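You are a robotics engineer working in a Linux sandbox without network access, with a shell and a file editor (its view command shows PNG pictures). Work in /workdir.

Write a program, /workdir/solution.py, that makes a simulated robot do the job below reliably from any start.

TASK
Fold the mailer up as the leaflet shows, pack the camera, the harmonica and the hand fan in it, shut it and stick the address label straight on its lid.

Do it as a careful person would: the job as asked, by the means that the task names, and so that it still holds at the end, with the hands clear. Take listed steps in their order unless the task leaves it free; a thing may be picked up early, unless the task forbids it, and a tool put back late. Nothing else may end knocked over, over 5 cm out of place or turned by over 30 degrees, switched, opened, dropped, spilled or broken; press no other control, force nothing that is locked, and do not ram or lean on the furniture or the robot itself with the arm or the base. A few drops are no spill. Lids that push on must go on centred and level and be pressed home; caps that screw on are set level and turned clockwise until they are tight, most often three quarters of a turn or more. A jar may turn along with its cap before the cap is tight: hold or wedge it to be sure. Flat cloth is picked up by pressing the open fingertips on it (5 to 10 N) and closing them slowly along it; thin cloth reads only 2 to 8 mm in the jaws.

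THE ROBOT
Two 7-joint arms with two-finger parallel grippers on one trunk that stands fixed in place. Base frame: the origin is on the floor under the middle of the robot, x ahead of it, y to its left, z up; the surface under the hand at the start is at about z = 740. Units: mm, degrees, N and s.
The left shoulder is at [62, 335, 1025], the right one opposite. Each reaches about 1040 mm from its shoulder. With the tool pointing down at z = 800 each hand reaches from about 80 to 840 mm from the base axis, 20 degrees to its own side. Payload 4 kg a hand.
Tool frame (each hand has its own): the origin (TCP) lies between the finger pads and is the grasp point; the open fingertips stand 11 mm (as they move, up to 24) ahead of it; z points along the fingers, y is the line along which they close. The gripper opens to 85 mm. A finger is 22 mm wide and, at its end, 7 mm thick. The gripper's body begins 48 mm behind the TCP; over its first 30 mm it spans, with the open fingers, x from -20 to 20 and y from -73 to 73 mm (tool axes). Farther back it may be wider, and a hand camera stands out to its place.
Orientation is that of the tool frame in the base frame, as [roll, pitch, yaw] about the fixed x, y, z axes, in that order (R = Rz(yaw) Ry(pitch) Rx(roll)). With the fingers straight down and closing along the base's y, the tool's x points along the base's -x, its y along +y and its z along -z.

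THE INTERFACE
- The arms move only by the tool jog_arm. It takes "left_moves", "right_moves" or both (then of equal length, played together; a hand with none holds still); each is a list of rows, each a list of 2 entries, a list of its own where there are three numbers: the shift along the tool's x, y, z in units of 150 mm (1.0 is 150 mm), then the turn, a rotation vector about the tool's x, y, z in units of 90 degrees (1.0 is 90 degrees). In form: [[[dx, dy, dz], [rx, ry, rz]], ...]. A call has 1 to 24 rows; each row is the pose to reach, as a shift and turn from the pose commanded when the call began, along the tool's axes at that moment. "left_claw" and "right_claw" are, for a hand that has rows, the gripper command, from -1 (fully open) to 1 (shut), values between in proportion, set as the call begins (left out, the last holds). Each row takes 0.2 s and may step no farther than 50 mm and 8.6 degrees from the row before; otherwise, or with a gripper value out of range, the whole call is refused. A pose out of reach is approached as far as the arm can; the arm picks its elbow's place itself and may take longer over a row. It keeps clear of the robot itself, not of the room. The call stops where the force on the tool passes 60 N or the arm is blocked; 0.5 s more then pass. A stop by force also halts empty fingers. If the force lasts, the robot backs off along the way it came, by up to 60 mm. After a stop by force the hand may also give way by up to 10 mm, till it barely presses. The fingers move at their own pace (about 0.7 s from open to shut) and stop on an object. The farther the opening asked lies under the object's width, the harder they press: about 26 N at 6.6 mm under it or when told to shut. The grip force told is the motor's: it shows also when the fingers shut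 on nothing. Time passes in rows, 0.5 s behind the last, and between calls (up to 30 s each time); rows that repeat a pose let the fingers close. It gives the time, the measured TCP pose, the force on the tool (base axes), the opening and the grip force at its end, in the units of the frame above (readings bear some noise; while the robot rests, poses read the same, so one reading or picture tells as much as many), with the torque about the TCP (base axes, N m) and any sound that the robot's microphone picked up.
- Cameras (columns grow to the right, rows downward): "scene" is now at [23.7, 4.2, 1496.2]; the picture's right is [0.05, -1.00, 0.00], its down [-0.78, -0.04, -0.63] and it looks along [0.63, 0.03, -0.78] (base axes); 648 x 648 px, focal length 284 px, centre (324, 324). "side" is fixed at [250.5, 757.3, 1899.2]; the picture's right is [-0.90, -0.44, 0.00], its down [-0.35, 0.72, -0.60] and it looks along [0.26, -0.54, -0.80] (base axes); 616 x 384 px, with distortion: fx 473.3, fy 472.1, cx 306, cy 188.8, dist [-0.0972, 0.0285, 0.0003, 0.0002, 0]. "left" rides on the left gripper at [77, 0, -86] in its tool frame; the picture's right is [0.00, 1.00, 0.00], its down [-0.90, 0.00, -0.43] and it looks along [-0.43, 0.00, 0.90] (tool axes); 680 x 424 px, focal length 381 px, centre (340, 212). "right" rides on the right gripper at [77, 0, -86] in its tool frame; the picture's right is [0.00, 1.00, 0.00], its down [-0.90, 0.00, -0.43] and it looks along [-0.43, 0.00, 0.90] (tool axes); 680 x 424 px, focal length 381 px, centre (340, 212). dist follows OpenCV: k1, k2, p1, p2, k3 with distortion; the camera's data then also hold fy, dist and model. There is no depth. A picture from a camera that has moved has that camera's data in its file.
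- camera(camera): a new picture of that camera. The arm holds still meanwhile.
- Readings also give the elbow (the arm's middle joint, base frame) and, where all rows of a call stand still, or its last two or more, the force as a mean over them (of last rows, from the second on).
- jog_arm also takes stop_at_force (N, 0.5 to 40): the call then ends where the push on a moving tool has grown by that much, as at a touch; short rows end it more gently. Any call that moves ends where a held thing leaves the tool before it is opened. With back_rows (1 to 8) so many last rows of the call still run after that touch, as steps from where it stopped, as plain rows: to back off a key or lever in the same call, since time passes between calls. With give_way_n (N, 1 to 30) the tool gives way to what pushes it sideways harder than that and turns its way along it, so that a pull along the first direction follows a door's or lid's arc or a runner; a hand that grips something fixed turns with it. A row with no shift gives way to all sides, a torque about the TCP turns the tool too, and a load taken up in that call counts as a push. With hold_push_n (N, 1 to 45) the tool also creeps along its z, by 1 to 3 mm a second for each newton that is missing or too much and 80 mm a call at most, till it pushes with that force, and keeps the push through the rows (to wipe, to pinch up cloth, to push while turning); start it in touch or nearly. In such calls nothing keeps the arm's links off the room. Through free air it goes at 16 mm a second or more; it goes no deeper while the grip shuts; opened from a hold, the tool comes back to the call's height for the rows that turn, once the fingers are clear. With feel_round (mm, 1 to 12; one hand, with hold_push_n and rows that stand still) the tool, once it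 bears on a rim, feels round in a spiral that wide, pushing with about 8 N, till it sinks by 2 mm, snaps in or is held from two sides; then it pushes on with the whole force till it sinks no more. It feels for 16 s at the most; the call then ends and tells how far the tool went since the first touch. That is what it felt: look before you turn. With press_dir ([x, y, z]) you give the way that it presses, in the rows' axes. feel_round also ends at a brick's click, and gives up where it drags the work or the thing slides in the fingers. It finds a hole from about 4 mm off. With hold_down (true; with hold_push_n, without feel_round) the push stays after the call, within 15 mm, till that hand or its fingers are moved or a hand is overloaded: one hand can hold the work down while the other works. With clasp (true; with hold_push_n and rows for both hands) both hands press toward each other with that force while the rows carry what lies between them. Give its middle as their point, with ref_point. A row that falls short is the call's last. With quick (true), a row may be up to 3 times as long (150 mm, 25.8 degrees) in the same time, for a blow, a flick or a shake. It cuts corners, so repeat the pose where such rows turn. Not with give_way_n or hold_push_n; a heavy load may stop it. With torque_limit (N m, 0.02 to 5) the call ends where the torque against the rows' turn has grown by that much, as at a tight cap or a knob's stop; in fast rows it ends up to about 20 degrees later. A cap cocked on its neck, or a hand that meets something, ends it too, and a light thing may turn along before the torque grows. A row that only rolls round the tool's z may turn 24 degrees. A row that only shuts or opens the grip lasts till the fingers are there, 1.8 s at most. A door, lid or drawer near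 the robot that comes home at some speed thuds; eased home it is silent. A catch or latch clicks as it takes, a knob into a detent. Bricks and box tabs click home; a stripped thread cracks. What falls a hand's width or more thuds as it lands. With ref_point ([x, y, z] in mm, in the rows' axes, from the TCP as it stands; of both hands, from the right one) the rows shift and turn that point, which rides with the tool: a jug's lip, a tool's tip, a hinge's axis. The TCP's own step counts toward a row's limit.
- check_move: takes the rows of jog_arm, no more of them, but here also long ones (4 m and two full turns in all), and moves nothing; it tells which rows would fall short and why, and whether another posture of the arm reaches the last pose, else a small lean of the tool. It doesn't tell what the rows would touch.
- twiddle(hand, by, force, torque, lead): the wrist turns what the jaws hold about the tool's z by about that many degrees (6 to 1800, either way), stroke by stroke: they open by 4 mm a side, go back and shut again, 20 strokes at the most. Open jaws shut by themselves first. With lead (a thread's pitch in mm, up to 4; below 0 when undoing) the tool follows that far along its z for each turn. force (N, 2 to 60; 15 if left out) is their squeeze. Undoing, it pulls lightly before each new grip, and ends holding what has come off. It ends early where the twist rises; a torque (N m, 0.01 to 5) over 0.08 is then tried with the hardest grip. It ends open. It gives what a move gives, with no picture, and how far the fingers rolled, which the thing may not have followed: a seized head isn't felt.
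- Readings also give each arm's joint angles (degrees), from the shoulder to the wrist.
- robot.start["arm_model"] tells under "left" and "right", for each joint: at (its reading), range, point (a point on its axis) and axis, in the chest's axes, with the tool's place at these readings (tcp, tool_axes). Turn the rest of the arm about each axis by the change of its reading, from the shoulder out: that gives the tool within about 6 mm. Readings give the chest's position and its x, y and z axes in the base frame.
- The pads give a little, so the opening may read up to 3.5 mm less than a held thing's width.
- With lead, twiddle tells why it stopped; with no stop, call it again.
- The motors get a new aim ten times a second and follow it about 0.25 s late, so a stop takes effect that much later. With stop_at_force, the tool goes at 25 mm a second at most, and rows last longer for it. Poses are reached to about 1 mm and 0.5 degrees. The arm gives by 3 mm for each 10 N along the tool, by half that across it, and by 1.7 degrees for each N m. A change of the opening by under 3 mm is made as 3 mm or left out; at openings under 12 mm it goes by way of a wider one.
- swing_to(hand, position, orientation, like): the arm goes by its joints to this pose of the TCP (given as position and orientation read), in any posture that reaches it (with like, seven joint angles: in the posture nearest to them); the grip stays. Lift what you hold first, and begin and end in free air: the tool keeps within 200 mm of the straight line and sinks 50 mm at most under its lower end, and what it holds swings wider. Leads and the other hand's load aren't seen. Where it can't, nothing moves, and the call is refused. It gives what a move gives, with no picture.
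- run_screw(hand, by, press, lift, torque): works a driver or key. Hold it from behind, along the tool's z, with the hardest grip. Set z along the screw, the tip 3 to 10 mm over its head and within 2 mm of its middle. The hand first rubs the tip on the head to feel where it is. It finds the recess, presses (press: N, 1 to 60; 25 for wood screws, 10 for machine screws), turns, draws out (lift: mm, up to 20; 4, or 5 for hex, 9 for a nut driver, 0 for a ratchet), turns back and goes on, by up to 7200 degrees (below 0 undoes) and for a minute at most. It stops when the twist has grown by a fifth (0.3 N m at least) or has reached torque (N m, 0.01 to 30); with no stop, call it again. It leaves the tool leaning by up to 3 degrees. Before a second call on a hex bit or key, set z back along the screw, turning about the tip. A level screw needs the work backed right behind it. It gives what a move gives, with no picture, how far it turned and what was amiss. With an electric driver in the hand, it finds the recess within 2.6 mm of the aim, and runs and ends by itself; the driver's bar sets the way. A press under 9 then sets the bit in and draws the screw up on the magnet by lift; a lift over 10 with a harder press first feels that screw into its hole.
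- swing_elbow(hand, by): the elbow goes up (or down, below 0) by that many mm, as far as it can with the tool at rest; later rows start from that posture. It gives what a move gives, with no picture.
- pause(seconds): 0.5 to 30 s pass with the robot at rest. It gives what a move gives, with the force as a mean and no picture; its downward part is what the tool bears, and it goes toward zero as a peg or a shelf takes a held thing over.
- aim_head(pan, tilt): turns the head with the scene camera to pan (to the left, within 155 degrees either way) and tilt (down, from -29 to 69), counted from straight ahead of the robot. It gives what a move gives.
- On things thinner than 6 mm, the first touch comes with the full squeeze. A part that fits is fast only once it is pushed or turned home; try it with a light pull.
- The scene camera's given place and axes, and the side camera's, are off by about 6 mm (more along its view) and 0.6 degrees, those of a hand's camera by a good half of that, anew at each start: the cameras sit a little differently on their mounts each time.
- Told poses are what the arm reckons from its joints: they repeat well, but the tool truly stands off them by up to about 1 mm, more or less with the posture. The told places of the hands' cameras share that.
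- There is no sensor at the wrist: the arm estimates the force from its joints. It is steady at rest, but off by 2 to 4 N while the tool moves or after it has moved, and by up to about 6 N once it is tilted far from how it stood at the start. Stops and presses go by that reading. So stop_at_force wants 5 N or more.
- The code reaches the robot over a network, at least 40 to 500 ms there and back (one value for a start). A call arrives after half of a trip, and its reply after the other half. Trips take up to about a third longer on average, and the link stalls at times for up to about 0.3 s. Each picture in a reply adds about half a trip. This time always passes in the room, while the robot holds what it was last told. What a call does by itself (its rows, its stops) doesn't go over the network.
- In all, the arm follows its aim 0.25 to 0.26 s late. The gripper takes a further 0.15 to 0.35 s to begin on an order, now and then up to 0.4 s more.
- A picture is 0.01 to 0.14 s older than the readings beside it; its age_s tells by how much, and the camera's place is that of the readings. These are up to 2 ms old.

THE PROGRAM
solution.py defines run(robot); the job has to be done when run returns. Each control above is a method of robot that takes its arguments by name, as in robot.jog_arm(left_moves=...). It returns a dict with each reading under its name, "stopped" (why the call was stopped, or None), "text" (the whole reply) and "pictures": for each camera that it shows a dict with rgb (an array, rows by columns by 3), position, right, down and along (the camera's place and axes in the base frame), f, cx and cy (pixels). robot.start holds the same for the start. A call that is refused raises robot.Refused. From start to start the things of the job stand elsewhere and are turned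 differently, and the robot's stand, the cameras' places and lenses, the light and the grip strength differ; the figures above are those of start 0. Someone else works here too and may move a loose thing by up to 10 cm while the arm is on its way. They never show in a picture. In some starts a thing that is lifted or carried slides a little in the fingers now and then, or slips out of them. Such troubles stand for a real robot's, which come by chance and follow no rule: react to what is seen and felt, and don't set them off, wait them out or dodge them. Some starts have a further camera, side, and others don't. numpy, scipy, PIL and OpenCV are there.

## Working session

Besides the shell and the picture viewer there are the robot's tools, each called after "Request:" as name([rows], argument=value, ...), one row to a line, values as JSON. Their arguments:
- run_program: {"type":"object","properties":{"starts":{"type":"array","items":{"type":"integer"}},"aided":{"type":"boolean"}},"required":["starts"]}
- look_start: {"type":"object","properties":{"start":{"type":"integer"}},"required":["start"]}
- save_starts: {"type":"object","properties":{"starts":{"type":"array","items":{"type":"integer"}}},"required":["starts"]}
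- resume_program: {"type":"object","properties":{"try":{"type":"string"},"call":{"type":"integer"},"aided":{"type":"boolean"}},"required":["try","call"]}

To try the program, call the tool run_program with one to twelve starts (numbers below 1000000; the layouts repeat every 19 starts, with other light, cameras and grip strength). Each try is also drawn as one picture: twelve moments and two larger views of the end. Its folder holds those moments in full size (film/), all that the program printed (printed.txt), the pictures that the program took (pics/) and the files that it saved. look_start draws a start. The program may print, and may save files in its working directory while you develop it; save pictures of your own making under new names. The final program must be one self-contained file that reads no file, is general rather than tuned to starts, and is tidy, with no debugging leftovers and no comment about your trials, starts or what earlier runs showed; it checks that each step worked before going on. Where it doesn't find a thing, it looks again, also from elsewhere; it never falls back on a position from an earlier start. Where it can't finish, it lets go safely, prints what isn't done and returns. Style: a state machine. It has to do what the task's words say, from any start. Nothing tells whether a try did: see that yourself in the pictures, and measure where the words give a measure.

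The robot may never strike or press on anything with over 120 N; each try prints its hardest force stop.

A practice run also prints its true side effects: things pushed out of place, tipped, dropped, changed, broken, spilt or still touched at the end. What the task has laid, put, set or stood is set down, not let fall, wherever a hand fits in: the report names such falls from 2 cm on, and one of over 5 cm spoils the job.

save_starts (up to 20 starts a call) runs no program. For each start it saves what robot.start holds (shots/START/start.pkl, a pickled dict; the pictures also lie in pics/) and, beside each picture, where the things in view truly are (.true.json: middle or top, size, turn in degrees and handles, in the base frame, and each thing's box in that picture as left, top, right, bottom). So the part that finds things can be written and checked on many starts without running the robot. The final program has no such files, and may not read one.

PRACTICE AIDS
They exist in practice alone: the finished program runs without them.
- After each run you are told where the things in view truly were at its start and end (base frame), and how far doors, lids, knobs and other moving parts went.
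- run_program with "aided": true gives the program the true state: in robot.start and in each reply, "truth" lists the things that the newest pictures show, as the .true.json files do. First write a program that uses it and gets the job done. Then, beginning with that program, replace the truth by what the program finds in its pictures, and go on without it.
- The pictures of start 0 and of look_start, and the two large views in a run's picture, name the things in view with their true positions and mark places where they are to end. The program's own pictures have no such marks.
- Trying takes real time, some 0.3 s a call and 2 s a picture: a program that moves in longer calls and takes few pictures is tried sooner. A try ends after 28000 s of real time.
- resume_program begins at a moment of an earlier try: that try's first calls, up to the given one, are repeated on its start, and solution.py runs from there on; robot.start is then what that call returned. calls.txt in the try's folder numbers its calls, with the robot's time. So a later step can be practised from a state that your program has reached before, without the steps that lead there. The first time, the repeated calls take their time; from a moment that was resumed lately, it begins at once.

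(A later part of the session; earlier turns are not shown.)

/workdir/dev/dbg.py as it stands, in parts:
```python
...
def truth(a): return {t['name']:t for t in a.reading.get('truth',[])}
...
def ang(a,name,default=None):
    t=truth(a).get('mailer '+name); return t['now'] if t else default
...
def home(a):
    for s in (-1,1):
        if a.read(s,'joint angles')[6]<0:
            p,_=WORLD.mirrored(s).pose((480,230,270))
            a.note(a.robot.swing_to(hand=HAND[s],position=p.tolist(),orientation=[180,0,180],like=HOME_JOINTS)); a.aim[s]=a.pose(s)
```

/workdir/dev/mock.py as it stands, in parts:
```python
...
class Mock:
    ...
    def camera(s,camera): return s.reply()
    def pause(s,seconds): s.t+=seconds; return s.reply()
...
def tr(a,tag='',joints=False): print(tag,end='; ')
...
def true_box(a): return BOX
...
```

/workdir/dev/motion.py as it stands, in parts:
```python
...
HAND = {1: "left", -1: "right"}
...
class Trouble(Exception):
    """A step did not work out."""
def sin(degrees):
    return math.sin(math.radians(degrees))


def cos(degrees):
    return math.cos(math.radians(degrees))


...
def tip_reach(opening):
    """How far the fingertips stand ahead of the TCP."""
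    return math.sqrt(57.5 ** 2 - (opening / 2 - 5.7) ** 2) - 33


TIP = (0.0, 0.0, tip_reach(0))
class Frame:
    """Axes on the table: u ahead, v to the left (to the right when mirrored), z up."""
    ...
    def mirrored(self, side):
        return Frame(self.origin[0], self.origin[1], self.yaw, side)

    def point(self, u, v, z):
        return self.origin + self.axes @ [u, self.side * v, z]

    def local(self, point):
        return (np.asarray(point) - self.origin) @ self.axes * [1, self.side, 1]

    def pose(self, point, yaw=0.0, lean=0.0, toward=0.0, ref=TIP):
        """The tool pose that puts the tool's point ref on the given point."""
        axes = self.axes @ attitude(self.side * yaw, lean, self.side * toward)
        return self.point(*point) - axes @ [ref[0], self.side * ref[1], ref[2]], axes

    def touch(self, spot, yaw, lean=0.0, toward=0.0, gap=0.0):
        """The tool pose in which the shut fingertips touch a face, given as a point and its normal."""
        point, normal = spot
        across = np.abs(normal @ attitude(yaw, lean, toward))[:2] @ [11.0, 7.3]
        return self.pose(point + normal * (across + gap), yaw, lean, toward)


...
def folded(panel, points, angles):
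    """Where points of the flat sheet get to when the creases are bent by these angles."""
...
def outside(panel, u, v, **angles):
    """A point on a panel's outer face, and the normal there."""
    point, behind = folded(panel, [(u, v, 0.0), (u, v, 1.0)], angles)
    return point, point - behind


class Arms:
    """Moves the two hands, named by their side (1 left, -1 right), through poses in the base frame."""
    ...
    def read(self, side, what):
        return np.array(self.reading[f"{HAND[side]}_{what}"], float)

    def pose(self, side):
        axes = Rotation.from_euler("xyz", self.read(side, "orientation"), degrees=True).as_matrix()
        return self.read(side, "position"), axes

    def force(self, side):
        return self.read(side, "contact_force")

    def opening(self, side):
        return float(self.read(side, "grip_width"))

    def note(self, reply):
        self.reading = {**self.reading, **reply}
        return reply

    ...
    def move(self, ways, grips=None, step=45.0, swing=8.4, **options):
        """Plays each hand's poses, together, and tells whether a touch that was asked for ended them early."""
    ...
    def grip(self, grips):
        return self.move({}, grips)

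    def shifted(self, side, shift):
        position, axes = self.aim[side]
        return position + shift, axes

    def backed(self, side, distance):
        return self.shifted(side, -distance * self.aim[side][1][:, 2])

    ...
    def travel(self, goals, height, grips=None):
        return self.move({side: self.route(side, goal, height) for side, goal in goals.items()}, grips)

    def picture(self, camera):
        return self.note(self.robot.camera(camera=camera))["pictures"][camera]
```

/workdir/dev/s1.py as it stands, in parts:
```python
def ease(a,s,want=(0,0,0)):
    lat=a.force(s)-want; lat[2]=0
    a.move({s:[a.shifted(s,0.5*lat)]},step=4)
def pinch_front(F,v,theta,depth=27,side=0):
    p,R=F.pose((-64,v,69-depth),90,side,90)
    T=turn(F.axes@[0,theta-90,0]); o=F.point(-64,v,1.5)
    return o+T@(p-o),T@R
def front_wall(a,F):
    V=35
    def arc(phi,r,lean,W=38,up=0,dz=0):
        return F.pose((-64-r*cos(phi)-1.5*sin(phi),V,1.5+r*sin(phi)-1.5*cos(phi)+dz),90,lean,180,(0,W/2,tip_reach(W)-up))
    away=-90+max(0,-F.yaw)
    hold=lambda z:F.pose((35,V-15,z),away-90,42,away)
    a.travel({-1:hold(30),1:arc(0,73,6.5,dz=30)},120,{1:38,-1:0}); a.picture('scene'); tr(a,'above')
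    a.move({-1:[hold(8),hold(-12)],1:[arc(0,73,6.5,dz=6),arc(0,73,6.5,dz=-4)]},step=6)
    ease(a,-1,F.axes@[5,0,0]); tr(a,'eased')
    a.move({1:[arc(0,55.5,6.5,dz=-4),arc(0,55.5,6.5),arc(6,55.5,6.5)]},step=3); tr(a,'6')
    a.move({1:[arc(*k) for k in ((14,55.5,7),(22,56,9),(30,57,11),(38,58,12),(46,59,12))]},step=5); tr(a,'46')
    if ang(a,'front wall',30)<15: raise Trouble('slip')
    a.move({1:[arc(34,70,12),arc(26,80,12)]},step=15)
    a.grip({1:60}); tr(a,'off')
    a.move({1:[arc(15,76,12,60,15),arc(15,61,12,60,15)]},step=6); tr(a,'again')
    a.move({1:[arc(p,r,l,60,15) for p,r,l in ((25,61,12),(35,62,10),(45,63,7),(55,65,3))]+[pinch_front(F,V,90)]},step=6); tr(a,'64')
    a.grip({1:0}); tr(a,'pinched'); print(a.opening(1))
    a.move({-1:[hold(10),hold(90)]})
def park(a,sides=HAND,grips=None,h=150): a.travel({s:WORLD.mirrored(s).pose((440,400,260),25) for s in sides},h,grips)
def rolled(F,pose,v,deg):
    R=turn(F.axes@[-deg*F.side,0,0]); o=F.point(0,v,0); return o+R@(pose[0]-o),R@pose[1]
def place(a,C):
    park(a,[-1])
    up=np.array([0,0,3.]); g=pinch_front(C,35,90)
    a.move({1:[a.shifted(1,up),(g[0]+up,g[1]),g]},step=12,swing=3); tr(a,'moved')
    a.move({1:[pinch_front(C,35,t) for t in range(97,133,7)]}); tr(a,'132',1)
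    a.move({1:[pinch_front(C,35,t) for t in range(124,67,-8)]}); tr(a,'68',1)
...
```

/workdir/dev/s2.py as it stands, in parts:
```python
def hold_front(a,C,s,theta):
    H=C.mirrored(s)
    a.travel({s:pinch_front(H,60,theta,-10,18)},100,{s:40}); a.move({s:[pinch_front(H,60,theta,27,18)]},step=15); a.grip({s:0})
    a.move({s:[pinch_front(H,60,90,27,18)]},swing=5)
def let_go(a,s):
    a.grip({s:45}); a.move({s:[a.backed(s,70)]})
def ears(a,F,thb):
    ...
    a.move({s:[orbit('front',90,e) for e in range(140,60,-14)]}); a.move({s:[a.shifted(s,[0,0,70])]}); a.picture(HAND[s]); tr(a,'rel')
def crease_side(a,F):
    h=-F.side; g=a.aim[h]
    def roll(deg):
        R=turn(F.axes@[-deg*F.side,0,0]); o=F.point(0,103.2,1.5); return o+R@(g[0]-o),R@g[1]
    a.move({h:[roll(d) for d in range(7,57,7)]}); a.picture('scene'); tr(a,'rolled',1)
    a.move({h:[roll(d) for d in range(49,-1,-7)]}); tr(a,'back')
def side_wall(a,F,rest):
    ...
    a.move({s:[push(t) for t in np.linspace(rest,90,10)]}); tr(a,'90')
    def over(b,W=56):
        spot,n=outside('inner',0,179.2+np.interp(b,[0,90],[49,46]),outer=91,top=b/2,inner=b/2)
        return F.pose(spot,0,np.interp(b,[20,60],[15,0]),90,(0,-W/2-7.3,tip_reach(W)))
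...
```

View /workdir/v/m.png

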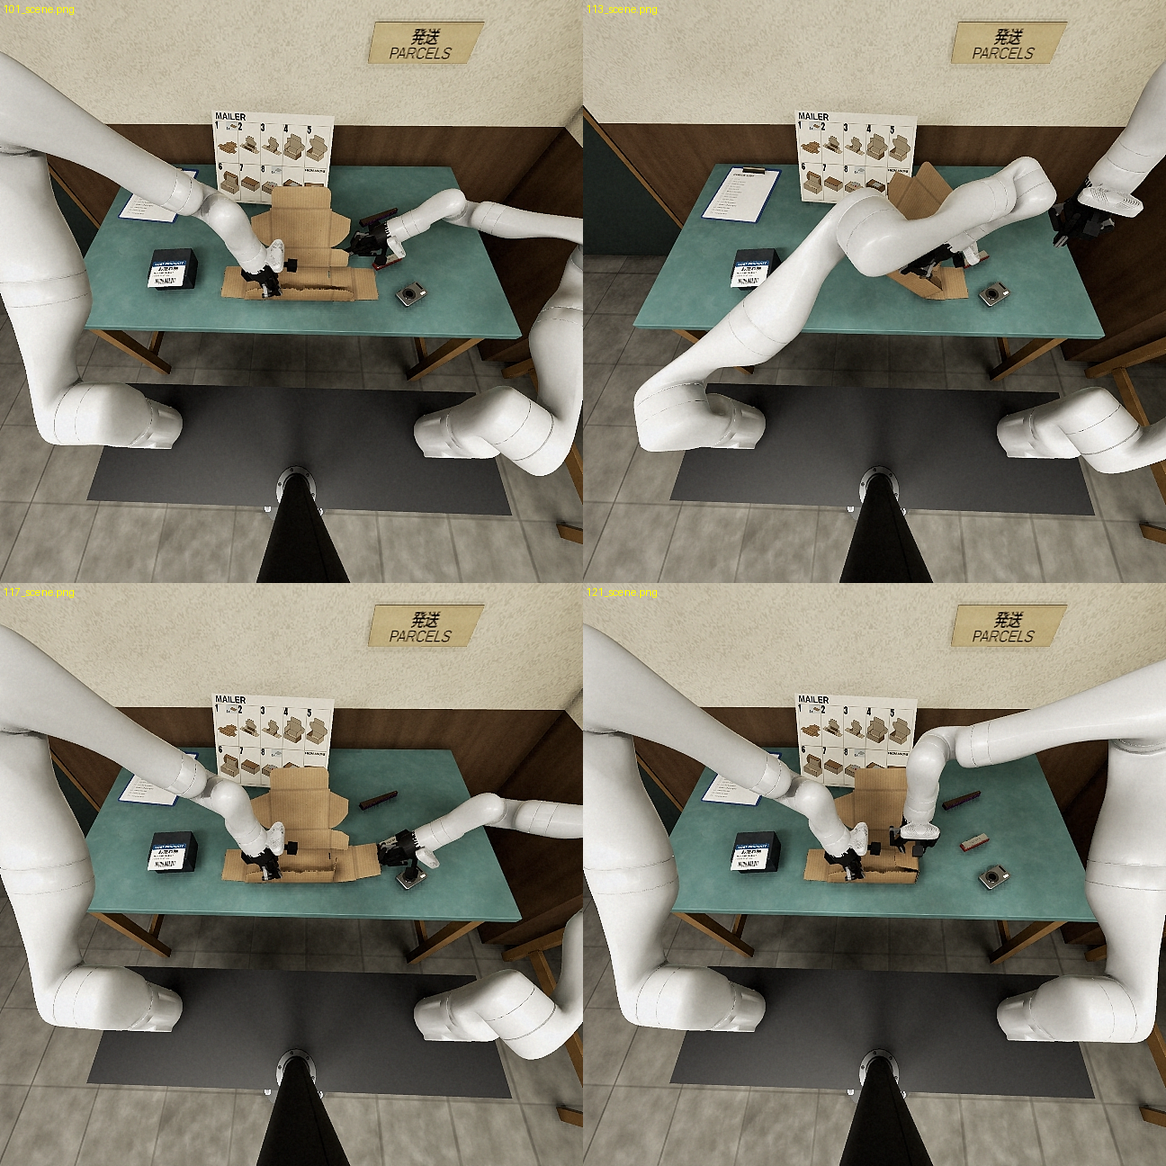

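```bash
cd /workdir; cat >> dev/dbg.py <<'E'
def back_angle(a,C):
    for k in range(4):
        T=truth(a)
        if 'mailer back wall' in T: return T['mailer back wall']['now']
        if 'mailer lid' in T:
            u,v,z=C.local(T['mailer lid']['centre']); return np.degrees(np.arctan2(z-1.5,u-64))
        a.picture('scene')
    return 78
E
python3 - <<'E'
s=open('/workdir/dev/s2.py').read()
a=s.index('def hold_front'); b=s.index('def let_go')
s=s[:a]+'''def hold_front(a,box,s,theta,C):
    B,H=box.mirrored(s),C.mirrored(s)
    a.travel({s:pinch_front(B,55,theta,-10)},100,{s:40}); a.move({s:[pinch_front(B,55,theta)]},step=15); a.grip({s:0})
    a.move({s:[pinch_front(H,55,90)]},step=12,swing=5)
    a.grip({s:16}); a.move({s:[pinch_front(H,55,90,27,18)]}); a.grip({s:0})
'''+s[b:]
a=s.index('def crease_side'); b=s.index('    def over(')
s=s[:a]+'''def side_wall(a,F,pivot):
    s=F.side; g=a.aim[-s]; H=F.mirrored(-s)
    def push(t,r=120,gap=0): return F.touch(outside('inner',0,103.2+r,outer=t),np.interp(t,[45,85],[90,0]),np.interp(t,[35,90],[50,15]),90,gap)
    a.move({-s:[rolled(H,g,pivot,np.degrees(62/(pivot+247)))]},step=12,swing=4)
    a.travel({s:F.pose((0,285,32),90,50,90)},110,{s:0}); a.move({s:[F.pose((0,228,28),90,50,90)]},step=15); a.picture('scene'); tr(a,'under',1)
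    a.move({-s:[g],s:[push(20)]},step=8,swing=3); tr(a,'down')
    a.move({s:[push(t) for t in range(25,91,5)]}); tr(a,'90')
'''+s[b:]
open('/workdir/dev/s2.py','w').write(s)
E
cat > dev/r.py <<'E'
def run(robot):
    a=Arms(robot)
    park(a,h=200); a.picture('scene'); tr(a,'parked')
    box=true_box(a); thb=back_angle(a,box); C=Frame(480,25,0)
    hold_front(a,box,1,ang(a,'front wall',65),C); tr(a,f'hold front {thb}',1)
    ears(a,C.mirrored(-1),thb)
    side_wall(a,C.mirrored(-1),247)
E
cat dev/motion.py dev/dbg.py dev/s1.py dev/s2.py dev/r.py > solution.py; python3 dev/mock.py 464,22,3
```

```text
parked; hold front 78; back ear start; back ear 154; rel; front ear start; front ear 154; rel; under; down; 90; opened; over; b15 W49/49; b28 W45/45; b40 W39/39; b52 W33/33; b62 W27/27; b72 W21/21; b80 W17/17; shut 0.0; open; up; t 53.2
```

Request:
resume_program(try="025_start18", call=56, aided=true)

```text
start 18: the program crashed; ended at 194 s after 43 calls; force stops 0; side effects: return box front is still touched; picture: runs/027_start18/film.png
truly, at the start (base frame, mm): mailer middle [478.0, 45.0, 741.0], turned -92.0 degrees; camera middle [452.0, -350.0, 750.0], turned 123.0 degrees; mailer inside top [482.0, 45.0, 743.0], turned -92.0 degrees; harmonica middle [566.0, -276.0, 749.0], turned -61.0 degrees; hand fan middle [787.0, -295.0, 748.0], turned 117.0 degrees; address label middle [469.0, 398.0, 815.0], turned -85.0 degrees; mailer left wall top middle [485.0, 220.0, 741.0], turned to 0.0 degrees (shut 90.0, open 0.0); mailer left outer wall middle [484.0, 183.0, 741.0], turned to 0.0 degrees (shut 90.0, open 0.0); mailer left inner wall middle [487.0, 258.0, 741.0], turned to 0.0 degrees (shut 90.0, open 0.0); mailer right inner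 wall middle [470.0, -168.0, 741.0], turned to 0.0 degrees (shut 90.0, open 0.0); mailer left back ear middle [580.0, 170.0, 741.0], turned to 0.0 degrees (shut 90.0, open 0.0); mailer right wall top middle [471.0, -131.0, 741.0], turned to 0.0 degrees (shut 90.0, open 0.0); mailer left front ear middle [386.0, 177.0, 741.0], turned to -0.0 degrees (shut 90.0, open 0.0); label feeder middle [507.0, 401.0, 777.0], turned -85.0 degrees; mailer right outer wall middle [473.0, -93.0, 741.0], turned to 0.0 degrees (shut 90.0, open 0.0); mailer back wall middle [577.0, 41.0, 741.0], turned to -0.0 degrees (shut 90.0, open 0.0)
truly, at the end (base frame, mm): mailer middle [483.0, 31.0, 742.0], turned -90.0 degrees; camera middle [452.0, -350.0, 750.0], turned 123.0 degrees; mailer inside top [487.0, 31.0, 743.0], turned -90.0 degrees; harmonica middle [567.0, -278.0, 749.0], turned -60.0 degrees; hand fan middle [787.0, -295.0, 748.0], turned 117.0 degrees; address label middle [469.0, 398.0, 815.0], turned -85.0 degrees; mailer front wall middle [418.0, 30.0, 776.0], turned to 89.1 degrees (shut 90.0, open 0.0); mailer right inner wall middle [483.0, -100.0, 827.0], turned to 58.9 degrees (shut 90.0, open 0.0); mailer left front ear middle [418.0, 159.0, 775.0], turned to 0.2 degrees (shut 90.0, open 0.0); mailer right wall top middle [483.0, -119.0, 797.0], turned to 18.6 degrees (shut 90.0, open 0.0); mailer right lid wing middle [583.0, -78.0, 870.0], turned to 49.5 degrees (shut 90.0, open 0.0); mailer right front ear middle [447.0, -71.0, 775.0], turned to 86.2 degrees (shut 90.0, open 0.0); mailer right back ear middle [536.0, -80.0, 783.0], turned to 68.1 degrees (shut 90.0, open 0.0); mailer right outer wall middle [483.0, -95.0, 768.0], turned to 49.1 degrees (shut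 90.0, open 0.0); mailer left outer wall middle [482.0, 169.0, 742.0], turned to 0.4 degrees (shut 90.0, open 0.0); mailer left wall top middle [482.0, 206.0, 742.0], turned to 1.1 degrees (shut 90.0, open 0.0)
truly, parts that move: mailer left wall top turns from 90 (shut) to 0 (open) degrees: 0 at the start, 0 to 3 on the way, 1.1 at the end; mailer left outer wall turns from 90 (shut) to 0 (open) degrees: 0 at the start, -0.1 to 1.9 on the way, 0.4 at the end; mailer left inner wall turns from 90 (shut) to 0 (open) degrees: 0 at the start, 0 to 1 on the way, 1 at the end; mailer right inner wall turns from 90 (shut) to 0 (open) degrees: 0 at the start, 0 to 101.3 on the way, 58.9 at the end; mailer left back ear turns from 90 (shut) to 0 (open) degrees: 0 at the start, -0.8 to 0 on the way, -0.8 at the end; mailer right wall top turns from 90 (shut) to 0 (open) degrees: 0 at the start, 0 to 34 on the way, 18.6 at the end; mailer left front ear turns from 90 (shut) to 0 (open) degrees: -0 at the start, -0 to 0.2 on the way, 0.2 at the end; mailer right outer wall turns from 90 (shut) to 0 (open) degrees: 0 at the start, 0 to 90.4 on the way, 49.1 at the end
,0] l[-17,42,-48,118,18,21,52] r[-50,70,-55,106,6,34,100]
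down t170 M[482,31,742]y0t0 Rbear=63 Rfear=79 Rin=7 Rout=14 Rtop=8 bwall=66 fwall=90 FL[-2,3,5] FR[0,-3,1]
90 t175 M[483,31,742]y0t0 Rbear=86 Rfear=89 Rin=5 Rout=83 Rtop=6 Rwing=50 fwall=89 FL[-2,1,4] FR[-1,0,2]
opened t177 M[483,31,742]y0t0 Rbear=91 Rfear=90 Rin=8 Rout=90 Rtop=9 Rwing=50 fwall=89 FL[-2,1,5] FR[-2,-1,2]
over t180 M[483,31,741]y0t0 Rbear=94 Rfear=90 Rin=56 Rout=90 Rtop=34 Rwing=50 bwall=65 fwall=89 FL[-2,0,4] FR[-1,2,6]
b15 W49/51 t182 M[483,31,741]y0t0 Rbear=90 Rfear=90 Rin=83 Rout=89 Rtop=20 Rwing=50 bwall=65 fwall=89 FL[-2,-1,4] FR[-1,2,9]
b28 W45/48 t183 M[483,31,741]y0t0 Rbear=90 Rfear=90 Rin=92 Rout=89 Rtop=14 Rwing=50 bwall=65 fwall=89 FL[-1,-1,3] FR[-4,5,19]
b40 W39/44 t184 M[483,31,741]y0t0 Rbear=90 Rfear=90 Rin=98 Rout=90 Rtop=10 Rwing=50 bwall=65 fwall=89 FL[-1,-1,3] FR[-6,3,30]
b52 W33/37 t186 M[483,31,741]y0t0 Rbear=91 Rfear=90 Rin=100 Rout=90 Rtop=8 Rwing=50 bwall=65 fwall=89 FL[-1,-1,3] FR[-9,1,40]
b62 W27/36 t187 M[483,31,741]y0t0 Rbear=90 Rfear=90 Rin=101 Rout=90 Rtop=7 Rwing=50 bwall=65 fwall=89 FL[-1,-1,2] FR[-8,4,43] right OFF 26mm 3deg
b72 W21/36 t188 M[483,31,741]y0t0 Rbear=90 Rfear=90 Rin=101 Rout=90 Rtop=7 Rwing=50 bwall=65 fwall=89 FL[-1,-1,3] FR[-8,7,46] right OFF 29mm 3deg
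b80 W17/36 t189 M[483,31,741]y0t0 Rbear=90 Rfear=90 Rin=101 Rout=90 Rtop=7 Rwing=50 bwall=66 fwall=89 FL[-1,-2,3] FR[-7,12,44] right OFF 30mm 3deg
shut 36.0 t190 M[483,31,741]y0t0 Rbear=90 Rfear=90 Rin=101 Rout=90 Rtop=8 Rwing=50 bwall=66 fwall=89 FL[-1,-2,2] FR[-7,15,43] right OFF 31mm 3deg
open t192 M[483,31,741]y0t0 Rbear=90 Rfear=90 Rin=100 Rout=90 Rtop=9 Rwing=50 bwall=66 fwall=89 FL[-1,-2,3] FR[-7,15,41] right OFF 31mm 3deg
Traceback (most recent call last):
  File "solution.py", line 357, in run
    side_wall(a,C.mirrored(-1),247)
    ~~~~~~~~~^^^^^^^^^^^^^^^^^^^^^^
  File "solution.py", line 350, in side_wall
    a.grip({s:30}); tr(a,'open'); a.move({s:[a.shifted(s,[0,0,110])]}); a.picture(HAND[s]); tr(a,'up')
                                  ~~~~~~^^^^^^^^^^^^^^^^^^^^^^^^^^^^^^
  File "solution.py", line 165, in move
    raise Trouble(stopped)
<run_path>.Trouble: stopped in row 3 (right hand): the held thing left the tool; the commanded pose is now the measured one
```

```bash
cd /workdir; head -n 11 runs/027_start18/printed.txt | cut -c1-230; ls runs/027_start18/pics | grep png | tr '\n' ' '; cd runs/027_start18; cat calls.txt | tail -46 | tr '\n' ';' | sed 's/ s jog_arm//g'; python3 - <<'E'
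from PIL import Image
import glob
fs=sorted(glob.glob('pics/*_scene.png'))[-3:]
W=Image.new('RGB',(1300,900))
for i,f in enumerate(fs): W.paste(Image.open(f).crop((260,170,520,360)).resize((650,475),Image.LANCZOS),((i%2)*650,(i//2)*450))
W.paste(Image.open(sorted(glob.glob('pics/*_right.png'))[-1]).rotate(180),(650,475))
W.save('/workdir/v/m.png')
E
```

```text
parked t125 M[464,22,741]y3t0 Rwing=12 FL[-2,-1,-1] FR[-1,1,1]
hold front 78 t141 M[482,30,741]y0t0 bwall=73 fwall=90 FL[-1,-1,3] FR[0,0,1] l[-4,40,-39,116,21,23,45] r[-60,31,-78,95,31,79,132]
back ear start t145 M[482,30,742]y0t0 Rwing=12 bwall=73 fwall=90 FL[0,-2,4] FR[-1,-3,1] l[-4,40,-38,116,21,23,45] r[-39,85,-74,90,37,43,157]
back ear 154 t149 M[484,35,742]y2t0 Rbear=126 Rwing=101 bwall=61 fwall=89 FL[0,3,4] FR[0,-4,2] l[-4,40,-38,116,20,23,45] r[-1,55,-51,89,42,50,119]
rel t152 M[482,31,742]y0t0 Rbear=63 Rwing=50 fwall=90 FL[-1,0,4] FR[0,-2,0]
front ear start t154 M[482,31,742]y0t0 Rbear=63 bwall=65 fwall=90 FL[-2,0,6] FR[0,1,4]
front ear 154 t159 M[481,31,742]y0t0 Rbear=63 Rfear=150 bwall=65 fwall=90 FL[-1,0,5] FR[0,0,1] l[-4,40,-39,116,21,23,45] r[-5,50,-52,106,44,36,112]
rel t162 M[482,31,742]y0t0 Rbear=63 Rfear=79 Rwing=50 fwall=90 FL[0,1,5] FR[0,0,1]
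under t169 Lout=2 Ltop=3 M[481,33,765]y0t8 Rbear=63 Rfear=79 bwall=65 fwall=86 FL[-1,0,-1] FR[0,-3,0] l[-17,42,-48,118,18,21,52] r[-50,70,-55,106,6,34,100]
down t170 M[482,31,742]y0t0 Rbear=63 Rfear=79 Rin=7 Rout=14 Rtop=8 bwall=66 fwall=90 FL[-2,3,5] FR[0,-3,1]
90 t175 M[483,31,742]y0t0 Rbear=86 Rfear=89 Rin=5 Rout=83 Rtop=6 Rwing=50 fwall=89 FL[-2,1,4] FR[-1,0,2]
075_scene.png 077_scene.png 078_scene.png 079_scene.png 080_scene.png 081_scene.png 093_scene.png 102_right.png 107_scene.png 113_scene.png 54 119.8;55 123.5;56 123.7 s camera;57 125.4;58 125.6 s camera;59 125.9 s camera;60 126.2 s camera;61 126.5 s camera;62 126.8 s camera;63 131.6;64 132.9;65 134.6;66 136.7;67 138.0;68 139.3;69 140.6;70 143.6;71 144.9;72 145.1 s camera;73 148.8;74 150.7;75 151.8;76 154.2;77 158.7;78 160.6;79 161.7;80 161.8 s camera;81 163.2;82 167.1;83 168.6;84 168.7 s camera;85 170.3;86 175.4;87 176.9;88 180.2;89 180.3 s camera;90 181.9;91 183.0;92 184.1;93 185.8;94 187.2;95 188.0;96 188.9;97 190.1;98 191.5;99 193.4;
```

View /workdir/v/m.png

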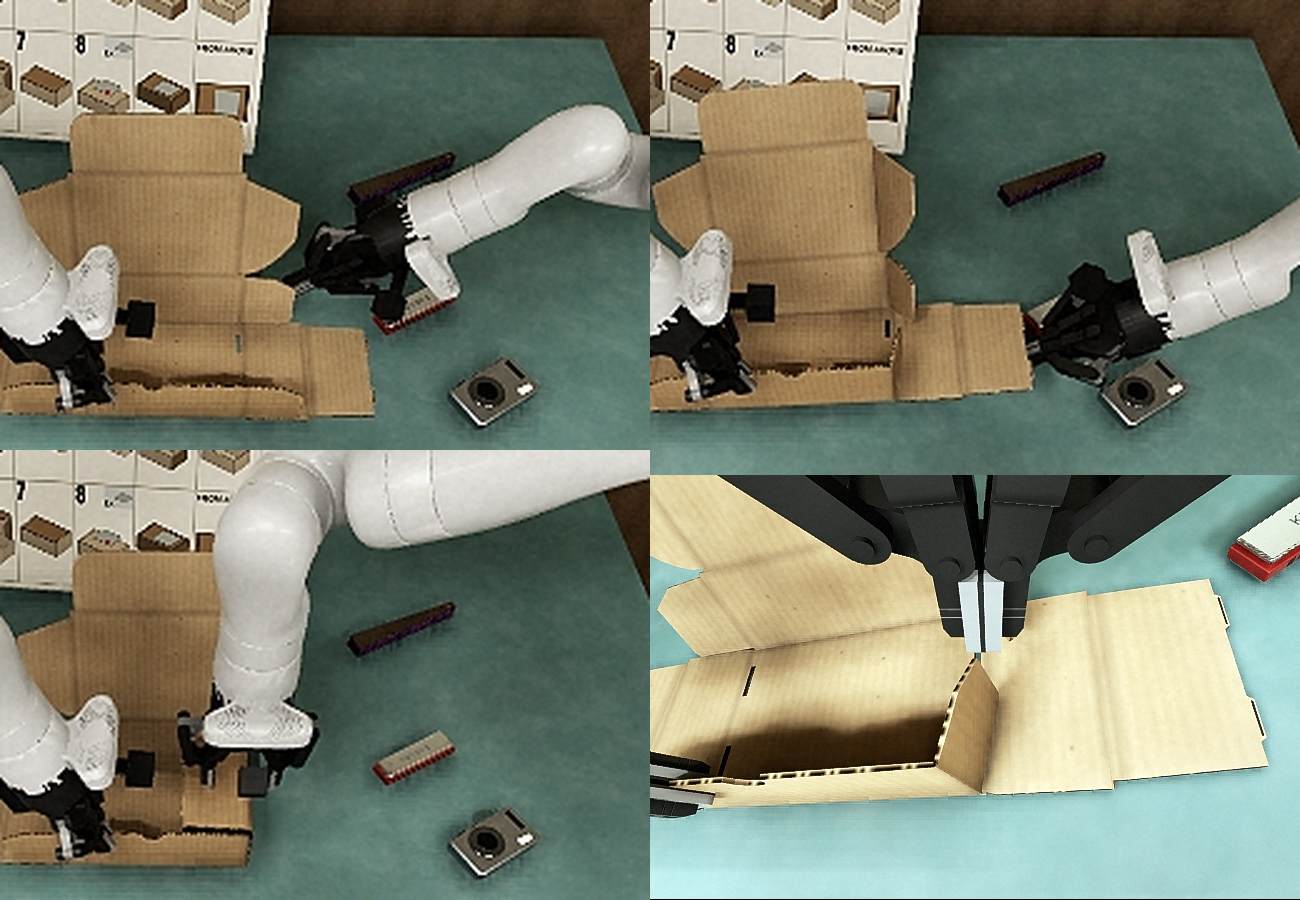

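```bash
cd /workdir; grep -l "fwall=15[0-9]\|front wall[^,]*15[0-9]\|=159" runs/*/printed.txt; grep -h -B4 -A5 "fwall=159\|=159" runs/0[01]*/printed.txt | cut -c1-240 | head -40
```

```text
runs/012_start13/printed.txt
      [-5.2, -0.6, 14.4] [0.  0.4 6.6]
rel t39 Lfear=-10 M[514.0, -31.0, 741.0] y-88.0 t0 Rfear=-10 fwall=81 FL [-0.  3. 17.] FR [-2.  1.  1.]
SHORT right 13.1 ]
SHORT right 7.0 ]
at 170 t44 Lfear=-71 M[514.0, -31.0, 741.0] y-88.0 t0 Rfear=-71 fwall=159 FL [-0.  2. 17.] FR [-2.  0. 14.]
      [-1.8, 0.3, 13.8] [1.4 0.5 6.8]
rel t47 Lfear=-34 M[514.0, -31.0, 741.0] y-88.0 t0 Rfear=-34 fwall=88 FL [-0.  2. 17.] FR [-0.  0.  2.]
SHORT right 11.0 ]
SHORT right 11.0 ]
at 177 t52 Lfear=-78 M[514.0, -31.0, 741.0] y-88.0 t0 Rfear=-78 fwall=161 FL [ 0.  2. 16.] FR [-6. -3. 23.]
```

```bash
cd /workdir; grep -v "^      \[" runs/012_start13/printed.txt | cut -c1-200 | tail -22
```

```text
SHORT right 6.6 ]
at 160 t36 Lfear=-28 M[514.0, -31.0, 741.0] y-88.0 t0 Rfear=-28 fwall=147 FL [-0.  3. 17.] FR [-5. -1. 14.]
rel t39 Lfear=-10 M[514.0, -31.0, 741.0] y-88.0 t0 Rfear=-10 fwall=81 FL [-0.  3. 17.] FR [-2.  1.  1.]
SHORT right 13.1 ]
SHORT right 7.0 ]
at 170 t44 Lfear=-71 M[514.0, -31.0, 741.0] y-88.0 t0 Rfear=-71 fwall=159 FL [-0.  2. 17.] FR [-2.  0. 14.]
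rel t47 Lfear=-34 M[514.0, -31.0, 741.0] y-88.0 t0 Rfear=-34 fwall=88 FL [-0.  2. 17.] FR [-0.  0.  2.]
SHORT right 11.0 ]
SHORT right 11.0 ]
at 177 t52 Lfear=-78 M[514.0, -31.0, 741.0] y-88.0 t0 Rfear=-78 fwall=161 FL [ 0.  2. 16.] FR [-6. -3. 23.]
rel t56 Lfear=-40 M[514.0, -31.0, 741.0] y-88.0 t0 Rfear=-40 fwall=93 FL [-0.  3. 17.] FR [-2.  1.  1.]
30s t87 Lfear=-40 M[514.0, -31.0, 741.0] y-88.0 t0 Rfear=-40 fwall=93 FL [-0.  3. 17.] FR [-2.  1.  2.]
rev 70 t93 Lfear=-40 M[511.0, -30.0, 744.0] y-90.0 t2 Rfear=-31 bwall=2 fwall=64 FL [-4.  5. 20.] FR [4. 2. 6.]
rel t95 Lfear=-39 M[511.0, -30.0, 741.0] y-90.0 t0 Rfear=-31 fwall=77 FL [-4.  5. 18.] FR [0. 1. 1.]
SHORT right 7.0 ]
SHORT right 6.7 ]
rev 45 t98 Lfear=-33 M[504.0, -32.0, 745.0] y-90.0 t3 Rfear=-28 Rout=1 bwall=4 fwall=44 FL [-9.  6. 23.] FR [ 4. -2. 13.]
rel t101 Lfear=-31 M[505.0, -32.0, 741.0] y-90.0 t0 Rfear=-31 fwall=73 FL [-8.  5. 21.] FR [-1.  2.  3.]
rev 20 t105 Lfear=-20 M[496.0, -33.0, 744.0] y-90.0 t3 Rfear=-23 Rout=1 bwall=3 fwall=21 FL [-11.   3.  23.] FR [-2.  1. 11.]
rel t108 Lfear=-21 M[498.0, -33.0, 741.0] y-90.0 t0 Rfear=-31 fwall=59 FL [-8.  2. 20.] FR [-1.  1.  3.]
rev 5 t112 M[493.0, -33.0, 742.0] y-90.0 t1 Rfear=-24 fwall=8 FL [-12.   2.  20.] FR [-1.  1.  6.]
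rel t116 M[495.0, -33.0, 741.0] y-90.0 t0 Rfear=-32 fwall=37 FL [-10.   2.  19.] FR [1. 1. 1.]
```

```bash
cd /workdir; grep -v "^      \[" runs/012_start13/printed.txt | cut -c1-200 | tail -32 | head -10; python3 - <<'E'
from PIL import Image
Image.open('/workdir/runs/021_start18/pics/049_scene.png').crop((170,170,490,380)).resize((1120,735),Image.LANCZOS).save('/workdir/v/m.png')
E
```

```text
box (505.27272727272725-29.09090909090909j) -0.35107937482732626
SHORT left 10.0 ]
pressL t 10.3 | l [536.9, -1.8, 763.1] [-134.7, -3.3, 178.2] F[-5.0, 5.7, 19.5] w0.0 | r [364.9, -90.4, 739.0] [173.1, 34.5, 177.3] F[-0.9, 0.7, 1.1] w0.0
at 110 t15 M[514.0, -31.0, 741.0] y-89.0 t0 fwall=97 FL [-1.  2. 17.] FR [-3.  2.  3.]
rel t17 M[514.0, -31.0, 741.0] y-89.0 t0 fwall=50 FL [-1.  2. 17.] FR [-2.  1.  2.]
at 130 t21 M[514.0, -31.0, 741.0] y-89.0 t0 fwall=119 FL [-1.  3. 17.] FR [-3. -0.  4.]
rel t24 M[514.0, -31.0, 741.0] y-89.0 t0 fwall=63 FL [-1.  3. 17.] FR [-2.  2.  2.]
at 145 t28 Lfear=-1 M[514.0, -31.0, 741.0] y-89.0 t0 Rfear=-1 fwall=135 FL [-0.  2. 17.] FR [-3.  2.  4.]
rel t31 Lfear=-1 M[514.0, -31.0, 741.0] y-89.0 t0 Rfear=-1 fwall=73 FL [-0.  3. 17.] FR [-1.  2.  2.]
SHORT right 8.5 ]
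```

View /workdir/v/m.png

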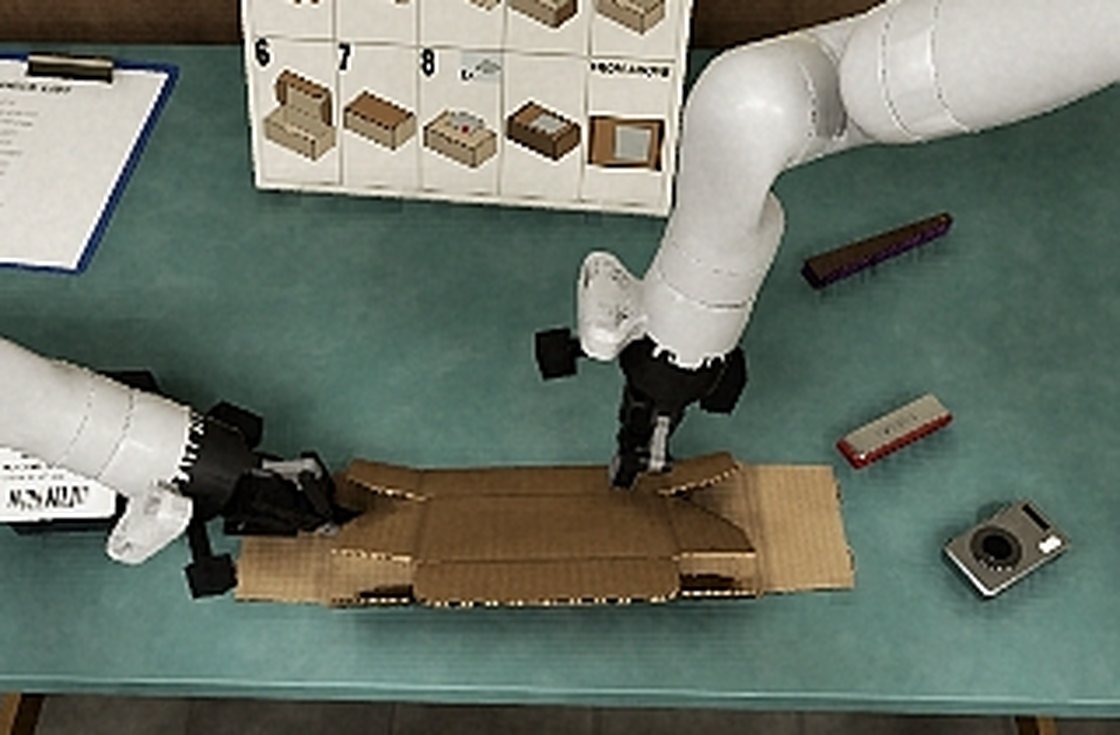

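```bash
cd /workdir; python3 - <<'E'
s=open('dev/motion.py').read()
s=s.replace('''    def touch(self''','''    def pinch(self, tip, back, camera):
        """The tool pose with the shut fingertips at a point, given the ways to the wrist and to the camera."""
        z, x = (self.axes @ (np.array(way, float) * [1, self.side, 1]) for way in (-np.array(back), camera))
        return self.point(*tip) - TIP[2] * z, np.column_stack([x, np.cross(z, x), z])

    def touch(self''')
open('dev/motion.py','w').write(s)
s=open('dev/s1.py').read()
a=s.index("    a.move({1:[pinch_front(C,35,t) for t in range(97")
s=s[:a]+'''    a.move({1:[pinch_front(C,35,t) for t in (97,104,111,118,125,118,111,104,97,90,83,76)]}); tr(a,'76')
def back_wall(a,C):
    g=a.aim[1]; F=C.mirrored(-1)
    def back(th,v=88):
        k=lambda *y:np.interp(th,[13,60,90,112],y)
        return F.touch(outside('back',190,v,back=th),90,k(65,68,60,52),k(90,72,65,60))
    a.move({1:[rolled(C,g,247,5),rolled(C,g,247,11)]},step=12)
    a.travel({-1:back(14,v=175)},120,{-1:0})
    a.move({-1:[back(14)]},step=20); tr(a,'under')
    a.move({1:[rolled(C,g,247,5),g]},step=12); tr(a,'lowered')
    a.grip({1:40}); a.move({1:[a.backed(1,55)]})
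    hold=lambda z:C.pose((-25,10,z),0,36,97)
    a.travel({1:hold(40)},100,{1:0}); a.move({1:[hold(15),hold(-8)]},step=6); ease(a,1); a.picture('scene'); tr(a,'held')
    a.move({-1:[back(t) for t in range(20,109,8)]}); tr(a,'108')
    a.move({-1:[back(t) for t in range(100,43,-8)]+[back(44,v=200)]}); tr(a,'relaxed')
    a.move({1:[hold(10),hold(35)]})
def overbend(a,C):
    F=C.mirrored(-1)
    hold=lambda z:C.pose((32,0,z),0,40,90)
    push=lambda t,r=58:F.touch(outside('front',-64-r,35,front=t),270,np.interp(t,[70,150],[20,15]),180)
    a.move({1:[hold(35),hold(14)]}); a.move({1:[hold(-6)]},step=6); ease(a,1)
    a.travel({-1:push(50,62)},130); a.picture('scene'); tr(a,'pre')
    a.move({-1:[push(t) for t in range(58,139,8)]}); tr(a,'138')
    for t in (150,162,174): a.move({-1:[push(t-6),push(t)]},step=3); tr(a,t)
    a.note(a.robot.pause(seconds=3)); tr(a,'held')
    a.move({-1:[push(t) for t in range(166,75,-6)]+[push(76,110)]}); tr(a,'rel')
    a.move({1:[hold(14),hold(100)]})
'''
open('dev/s1.py','w').write(s)
s=open('dev/s2.py').read()
a=s.index('def hold_front'); b=s.index('    def over(')
s='''def hold_front(a,box,s,theta):
    H=box.mirrored(s)
    a.travel({s:pinch_front(H,55,theta,-10,15)},100,{s:40}); a.move({s:[pinch_front(H,55,theta,27,15)]},step=15); a.grip({s:0})
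    a.move({s:[pinch_front(H,55,90,27,15)]},step=12,swing=5)
def let_go(a,s):
    a.grip({s:45}); a.move({s:[a.backed(s,70)]})
def ears(a,F,thb):
    s=F.side
    back=lambda e,gap=0:F.touch(outside('back_ear',102,144,back=thb,back_ear=e),0,55,88,gap)
    front=lambda e:F.touch(outside('front_ear',-102,144,front=90,front_ear=e),0,15,90)
    p=back(0,10); pre=(p[0]-45*p[1][:,2],p[1])
    a.travel({s:pre},150,{s:0}); a.move({s:[p]},step=20); a.picture('scene'); tr(a,'back ear start')
    a.move({s:[back(e) for e in range(0,151,10)]}); tr(a,'back ear 150')
    a.move({s:[back(e) for e in range(138,50,-12)]+[back(54,25)]}); tr(a,'rel')
    a.travel({s:front(-60)},100); tr(a,'front ear start')
    a.move({s:[front(e) for e in range(-50,171,11)]}); a.note(a.robot.pause(seconds=2)); tr(a,'front ear 170')
    a.move({s:[front(e) for e in range(160,60,-10)]}); a.move({s:[a.shifted(s,[0,0,70])]}); a.picture(HAND[s]); tr(a,'rel')
def pinch_lid(H,depth=26,**angles):
    d=np.array([cos(55),sin(55),0]); tip=np.array([254,90,1.5])-depth*d
    p,b,c=folded('lid',[tip,tip+d,tip+[d[1],-d[0],0]],angles)
    return H.pinch(p,b-p,c-p)
def hold_lid(a,H,thb):
    s=H.side
    a.travel({s:pinch_lid(H,-25,back=thb)},200,{s:50}); a.move({s:[pinch_lid(H,back=thb)]},step=15); a.picture('scene'); tr(a,'at lid'); a.grip({s:0})
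    a.move({s:[pinch_lid(H,back=thb+(90-thb)*k,lid=8*k) for k in np.linspace(0,1,9)]}); tr(a,f'lid up {a.opening(s)}')
def side_wall(a,F,pivot):
    s=F.side; g=a.aim[-s]; H=F.mirrored(-s); U=-20
    def push(t,r=120,gap=0): return F.touch(outside('inner',U*t/90,103.2+r,outer=t),np.interp(t,[45,85],[90,0]),np.interp(t,[35,90],[50,17]),np.interp(t,[35,90],[90,115]),gap)
    a.move({-s:[rolled(H,g,pivot,np.degrees(62/(pivot+247)))]},step=12,swing=4)
    a.travel({s:F.pose((0,285,32),90,50,90)},110,{s:0}); a.move({s:[F.pose((0,226,28),90,50,90)]},step=15); a.picture('scene'); tr(a,'under')
    a.move({-s:[g],s:[push(20)]},step=8,swing=3); tr(a,'down')
    a.move({s:[push(t) for t in range(25,91,5)]}); tr(a,'90')
    def over(b,W=56):
        spot,n=outside('inner',U,179.2+np.interp(b,[0,90],[49,46]),outer=91,top=b/2,inner=b/2)
        return F.pose(spot,0,np.interp(b,[20,60],[17,8]),np.interp(b,[20,60],[115,180]),(0,-W/2-7.3,tip_reach(W)))
    a.grip({s:56}); tr(a,'opened')
    a.move({s:[over(b) for b in range(30,91,10)]},step=8); a.picture('scene'); tr(a,'over')
    for b in (15,28,40,52,62,72,80):
        r=np.interp(b,[0,90],[42,33]); v=96.3-r*cos(b)-1.5*sin(b); z=70.6-r*sin(b)+1.5*cos(b); W=105.5-v
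        a.move({s:[F.pose((U,v,z+1.5),0,8,180,(0,-W/2,tip_reach(W)))]},{s:W},step=4); tr(a,f'b{b} W{W:.0f}/{a.opening(s):.0f}')
        if a.force(s)[2]>30: raise Trouble('jam')
    a.move({s:[F.pose((U,99.7,39),0,8,180)]},{s:0},step=2); tr(a,f'shut {a.opening(s)}')
    a.grip({s:40}); tr(a,'open'); a.move({s:[a.backed(s,110)]}); a.picture(HAND[s]); tr(a,'up')
'''
open('dev/s2.py','w').write(s)
E
cat > dev/r.py <<'E'
def run(robot):
    a=Arms(robot); box=true_box(a); home(a)
    front_wall(a,box)
    C=Frame(480,25,0)
    place(a,C); back_wall(a,C); overbend(a,C)
    park(a,h=200); a.picture('scene'); tr(a,'parked')
    C=true_box(a); thb=back_angle(a,C)
    hold_front(a,C,-1,ang(a,'front wall',88)); tr(a,f'hold front {thb}')
    ears(a,C,thb); park(a,[1]); let_go(a,-1); park(a,[-1])
    hold_front(a,C,1,88)
    ears(a,C.mirrored(-1),thb)
    hold_lid(a,C.mirrored(-1),thb); let_go(a,1)
    side_wall(a,C,247)
E
sed -i 's/return 78/return 55/' dev/dbg.py
cat dev/motion.py dev/dbg.py dev/s1.py dev/s2.py dev/r.py > solution.py; python3 dev/mock.py 478,35,-2
```

```text
above;    !! {'right body low': 0}
   !! {'right body low': 0}
eased; 6; 46; off; again; 64; pinched; 0.0
   !! {'hands': 20}
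   !! {'hands': 13}
moved; 76; under; lowered;    !! {'left wrist straight': 2, 'left body low': 7}
   !! {'left wrist straight': 2, 'left body low': 7}
held; 108; relaxed;    !! {'left wrist straight': 5}
   !! {'left body low': 7}
   !! {'left body low': 7}
pre; 138; 150; 162; 174; held; rel; parked; hold front 55; back ear start; back ear 150; rel; front ear start; front ear 170; rel; back ear start; back ear 150; rel; front ear start; front ear 170; rel; at lid; lid up 0.0; under; down; 90; opened; over; b15 W49/49; b28 W45/45; b40 W39/39; b52 W33/33; b62 W27/27; b72 W21/21; b80 W17/17; shut 0.0; open; up; t 183.30000000000004
```

```bash
cd /workdir; sed -i 's/    a.move({-1:\[hold(10),hold(90)\]})/    a.move({-1:[hold(10)]}); a.move({-1:[a.backed(-1,150)]})/' dev/s1.py; sed -i 's/Frame(480,25,0)/Frame(480,30,0)/' dev/r.py; cat dev/motion.py dev/dbg.py dev/s1.py dev/s2.py dev/r.py > solution.py; python3 dev/mock.py 478,35,-2 | head -5
```

```text
above;    !! {'right body low': 0}
   !! {'right body low': 0}
eased; 6; 46; off; again; 64; pinched; 0.0
moved; 76; under; lowered;    !! {'left wrist straight': 2, 'left body low': 7}
   !! {'left wrist straight': 2, 'left body low': 7}
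```

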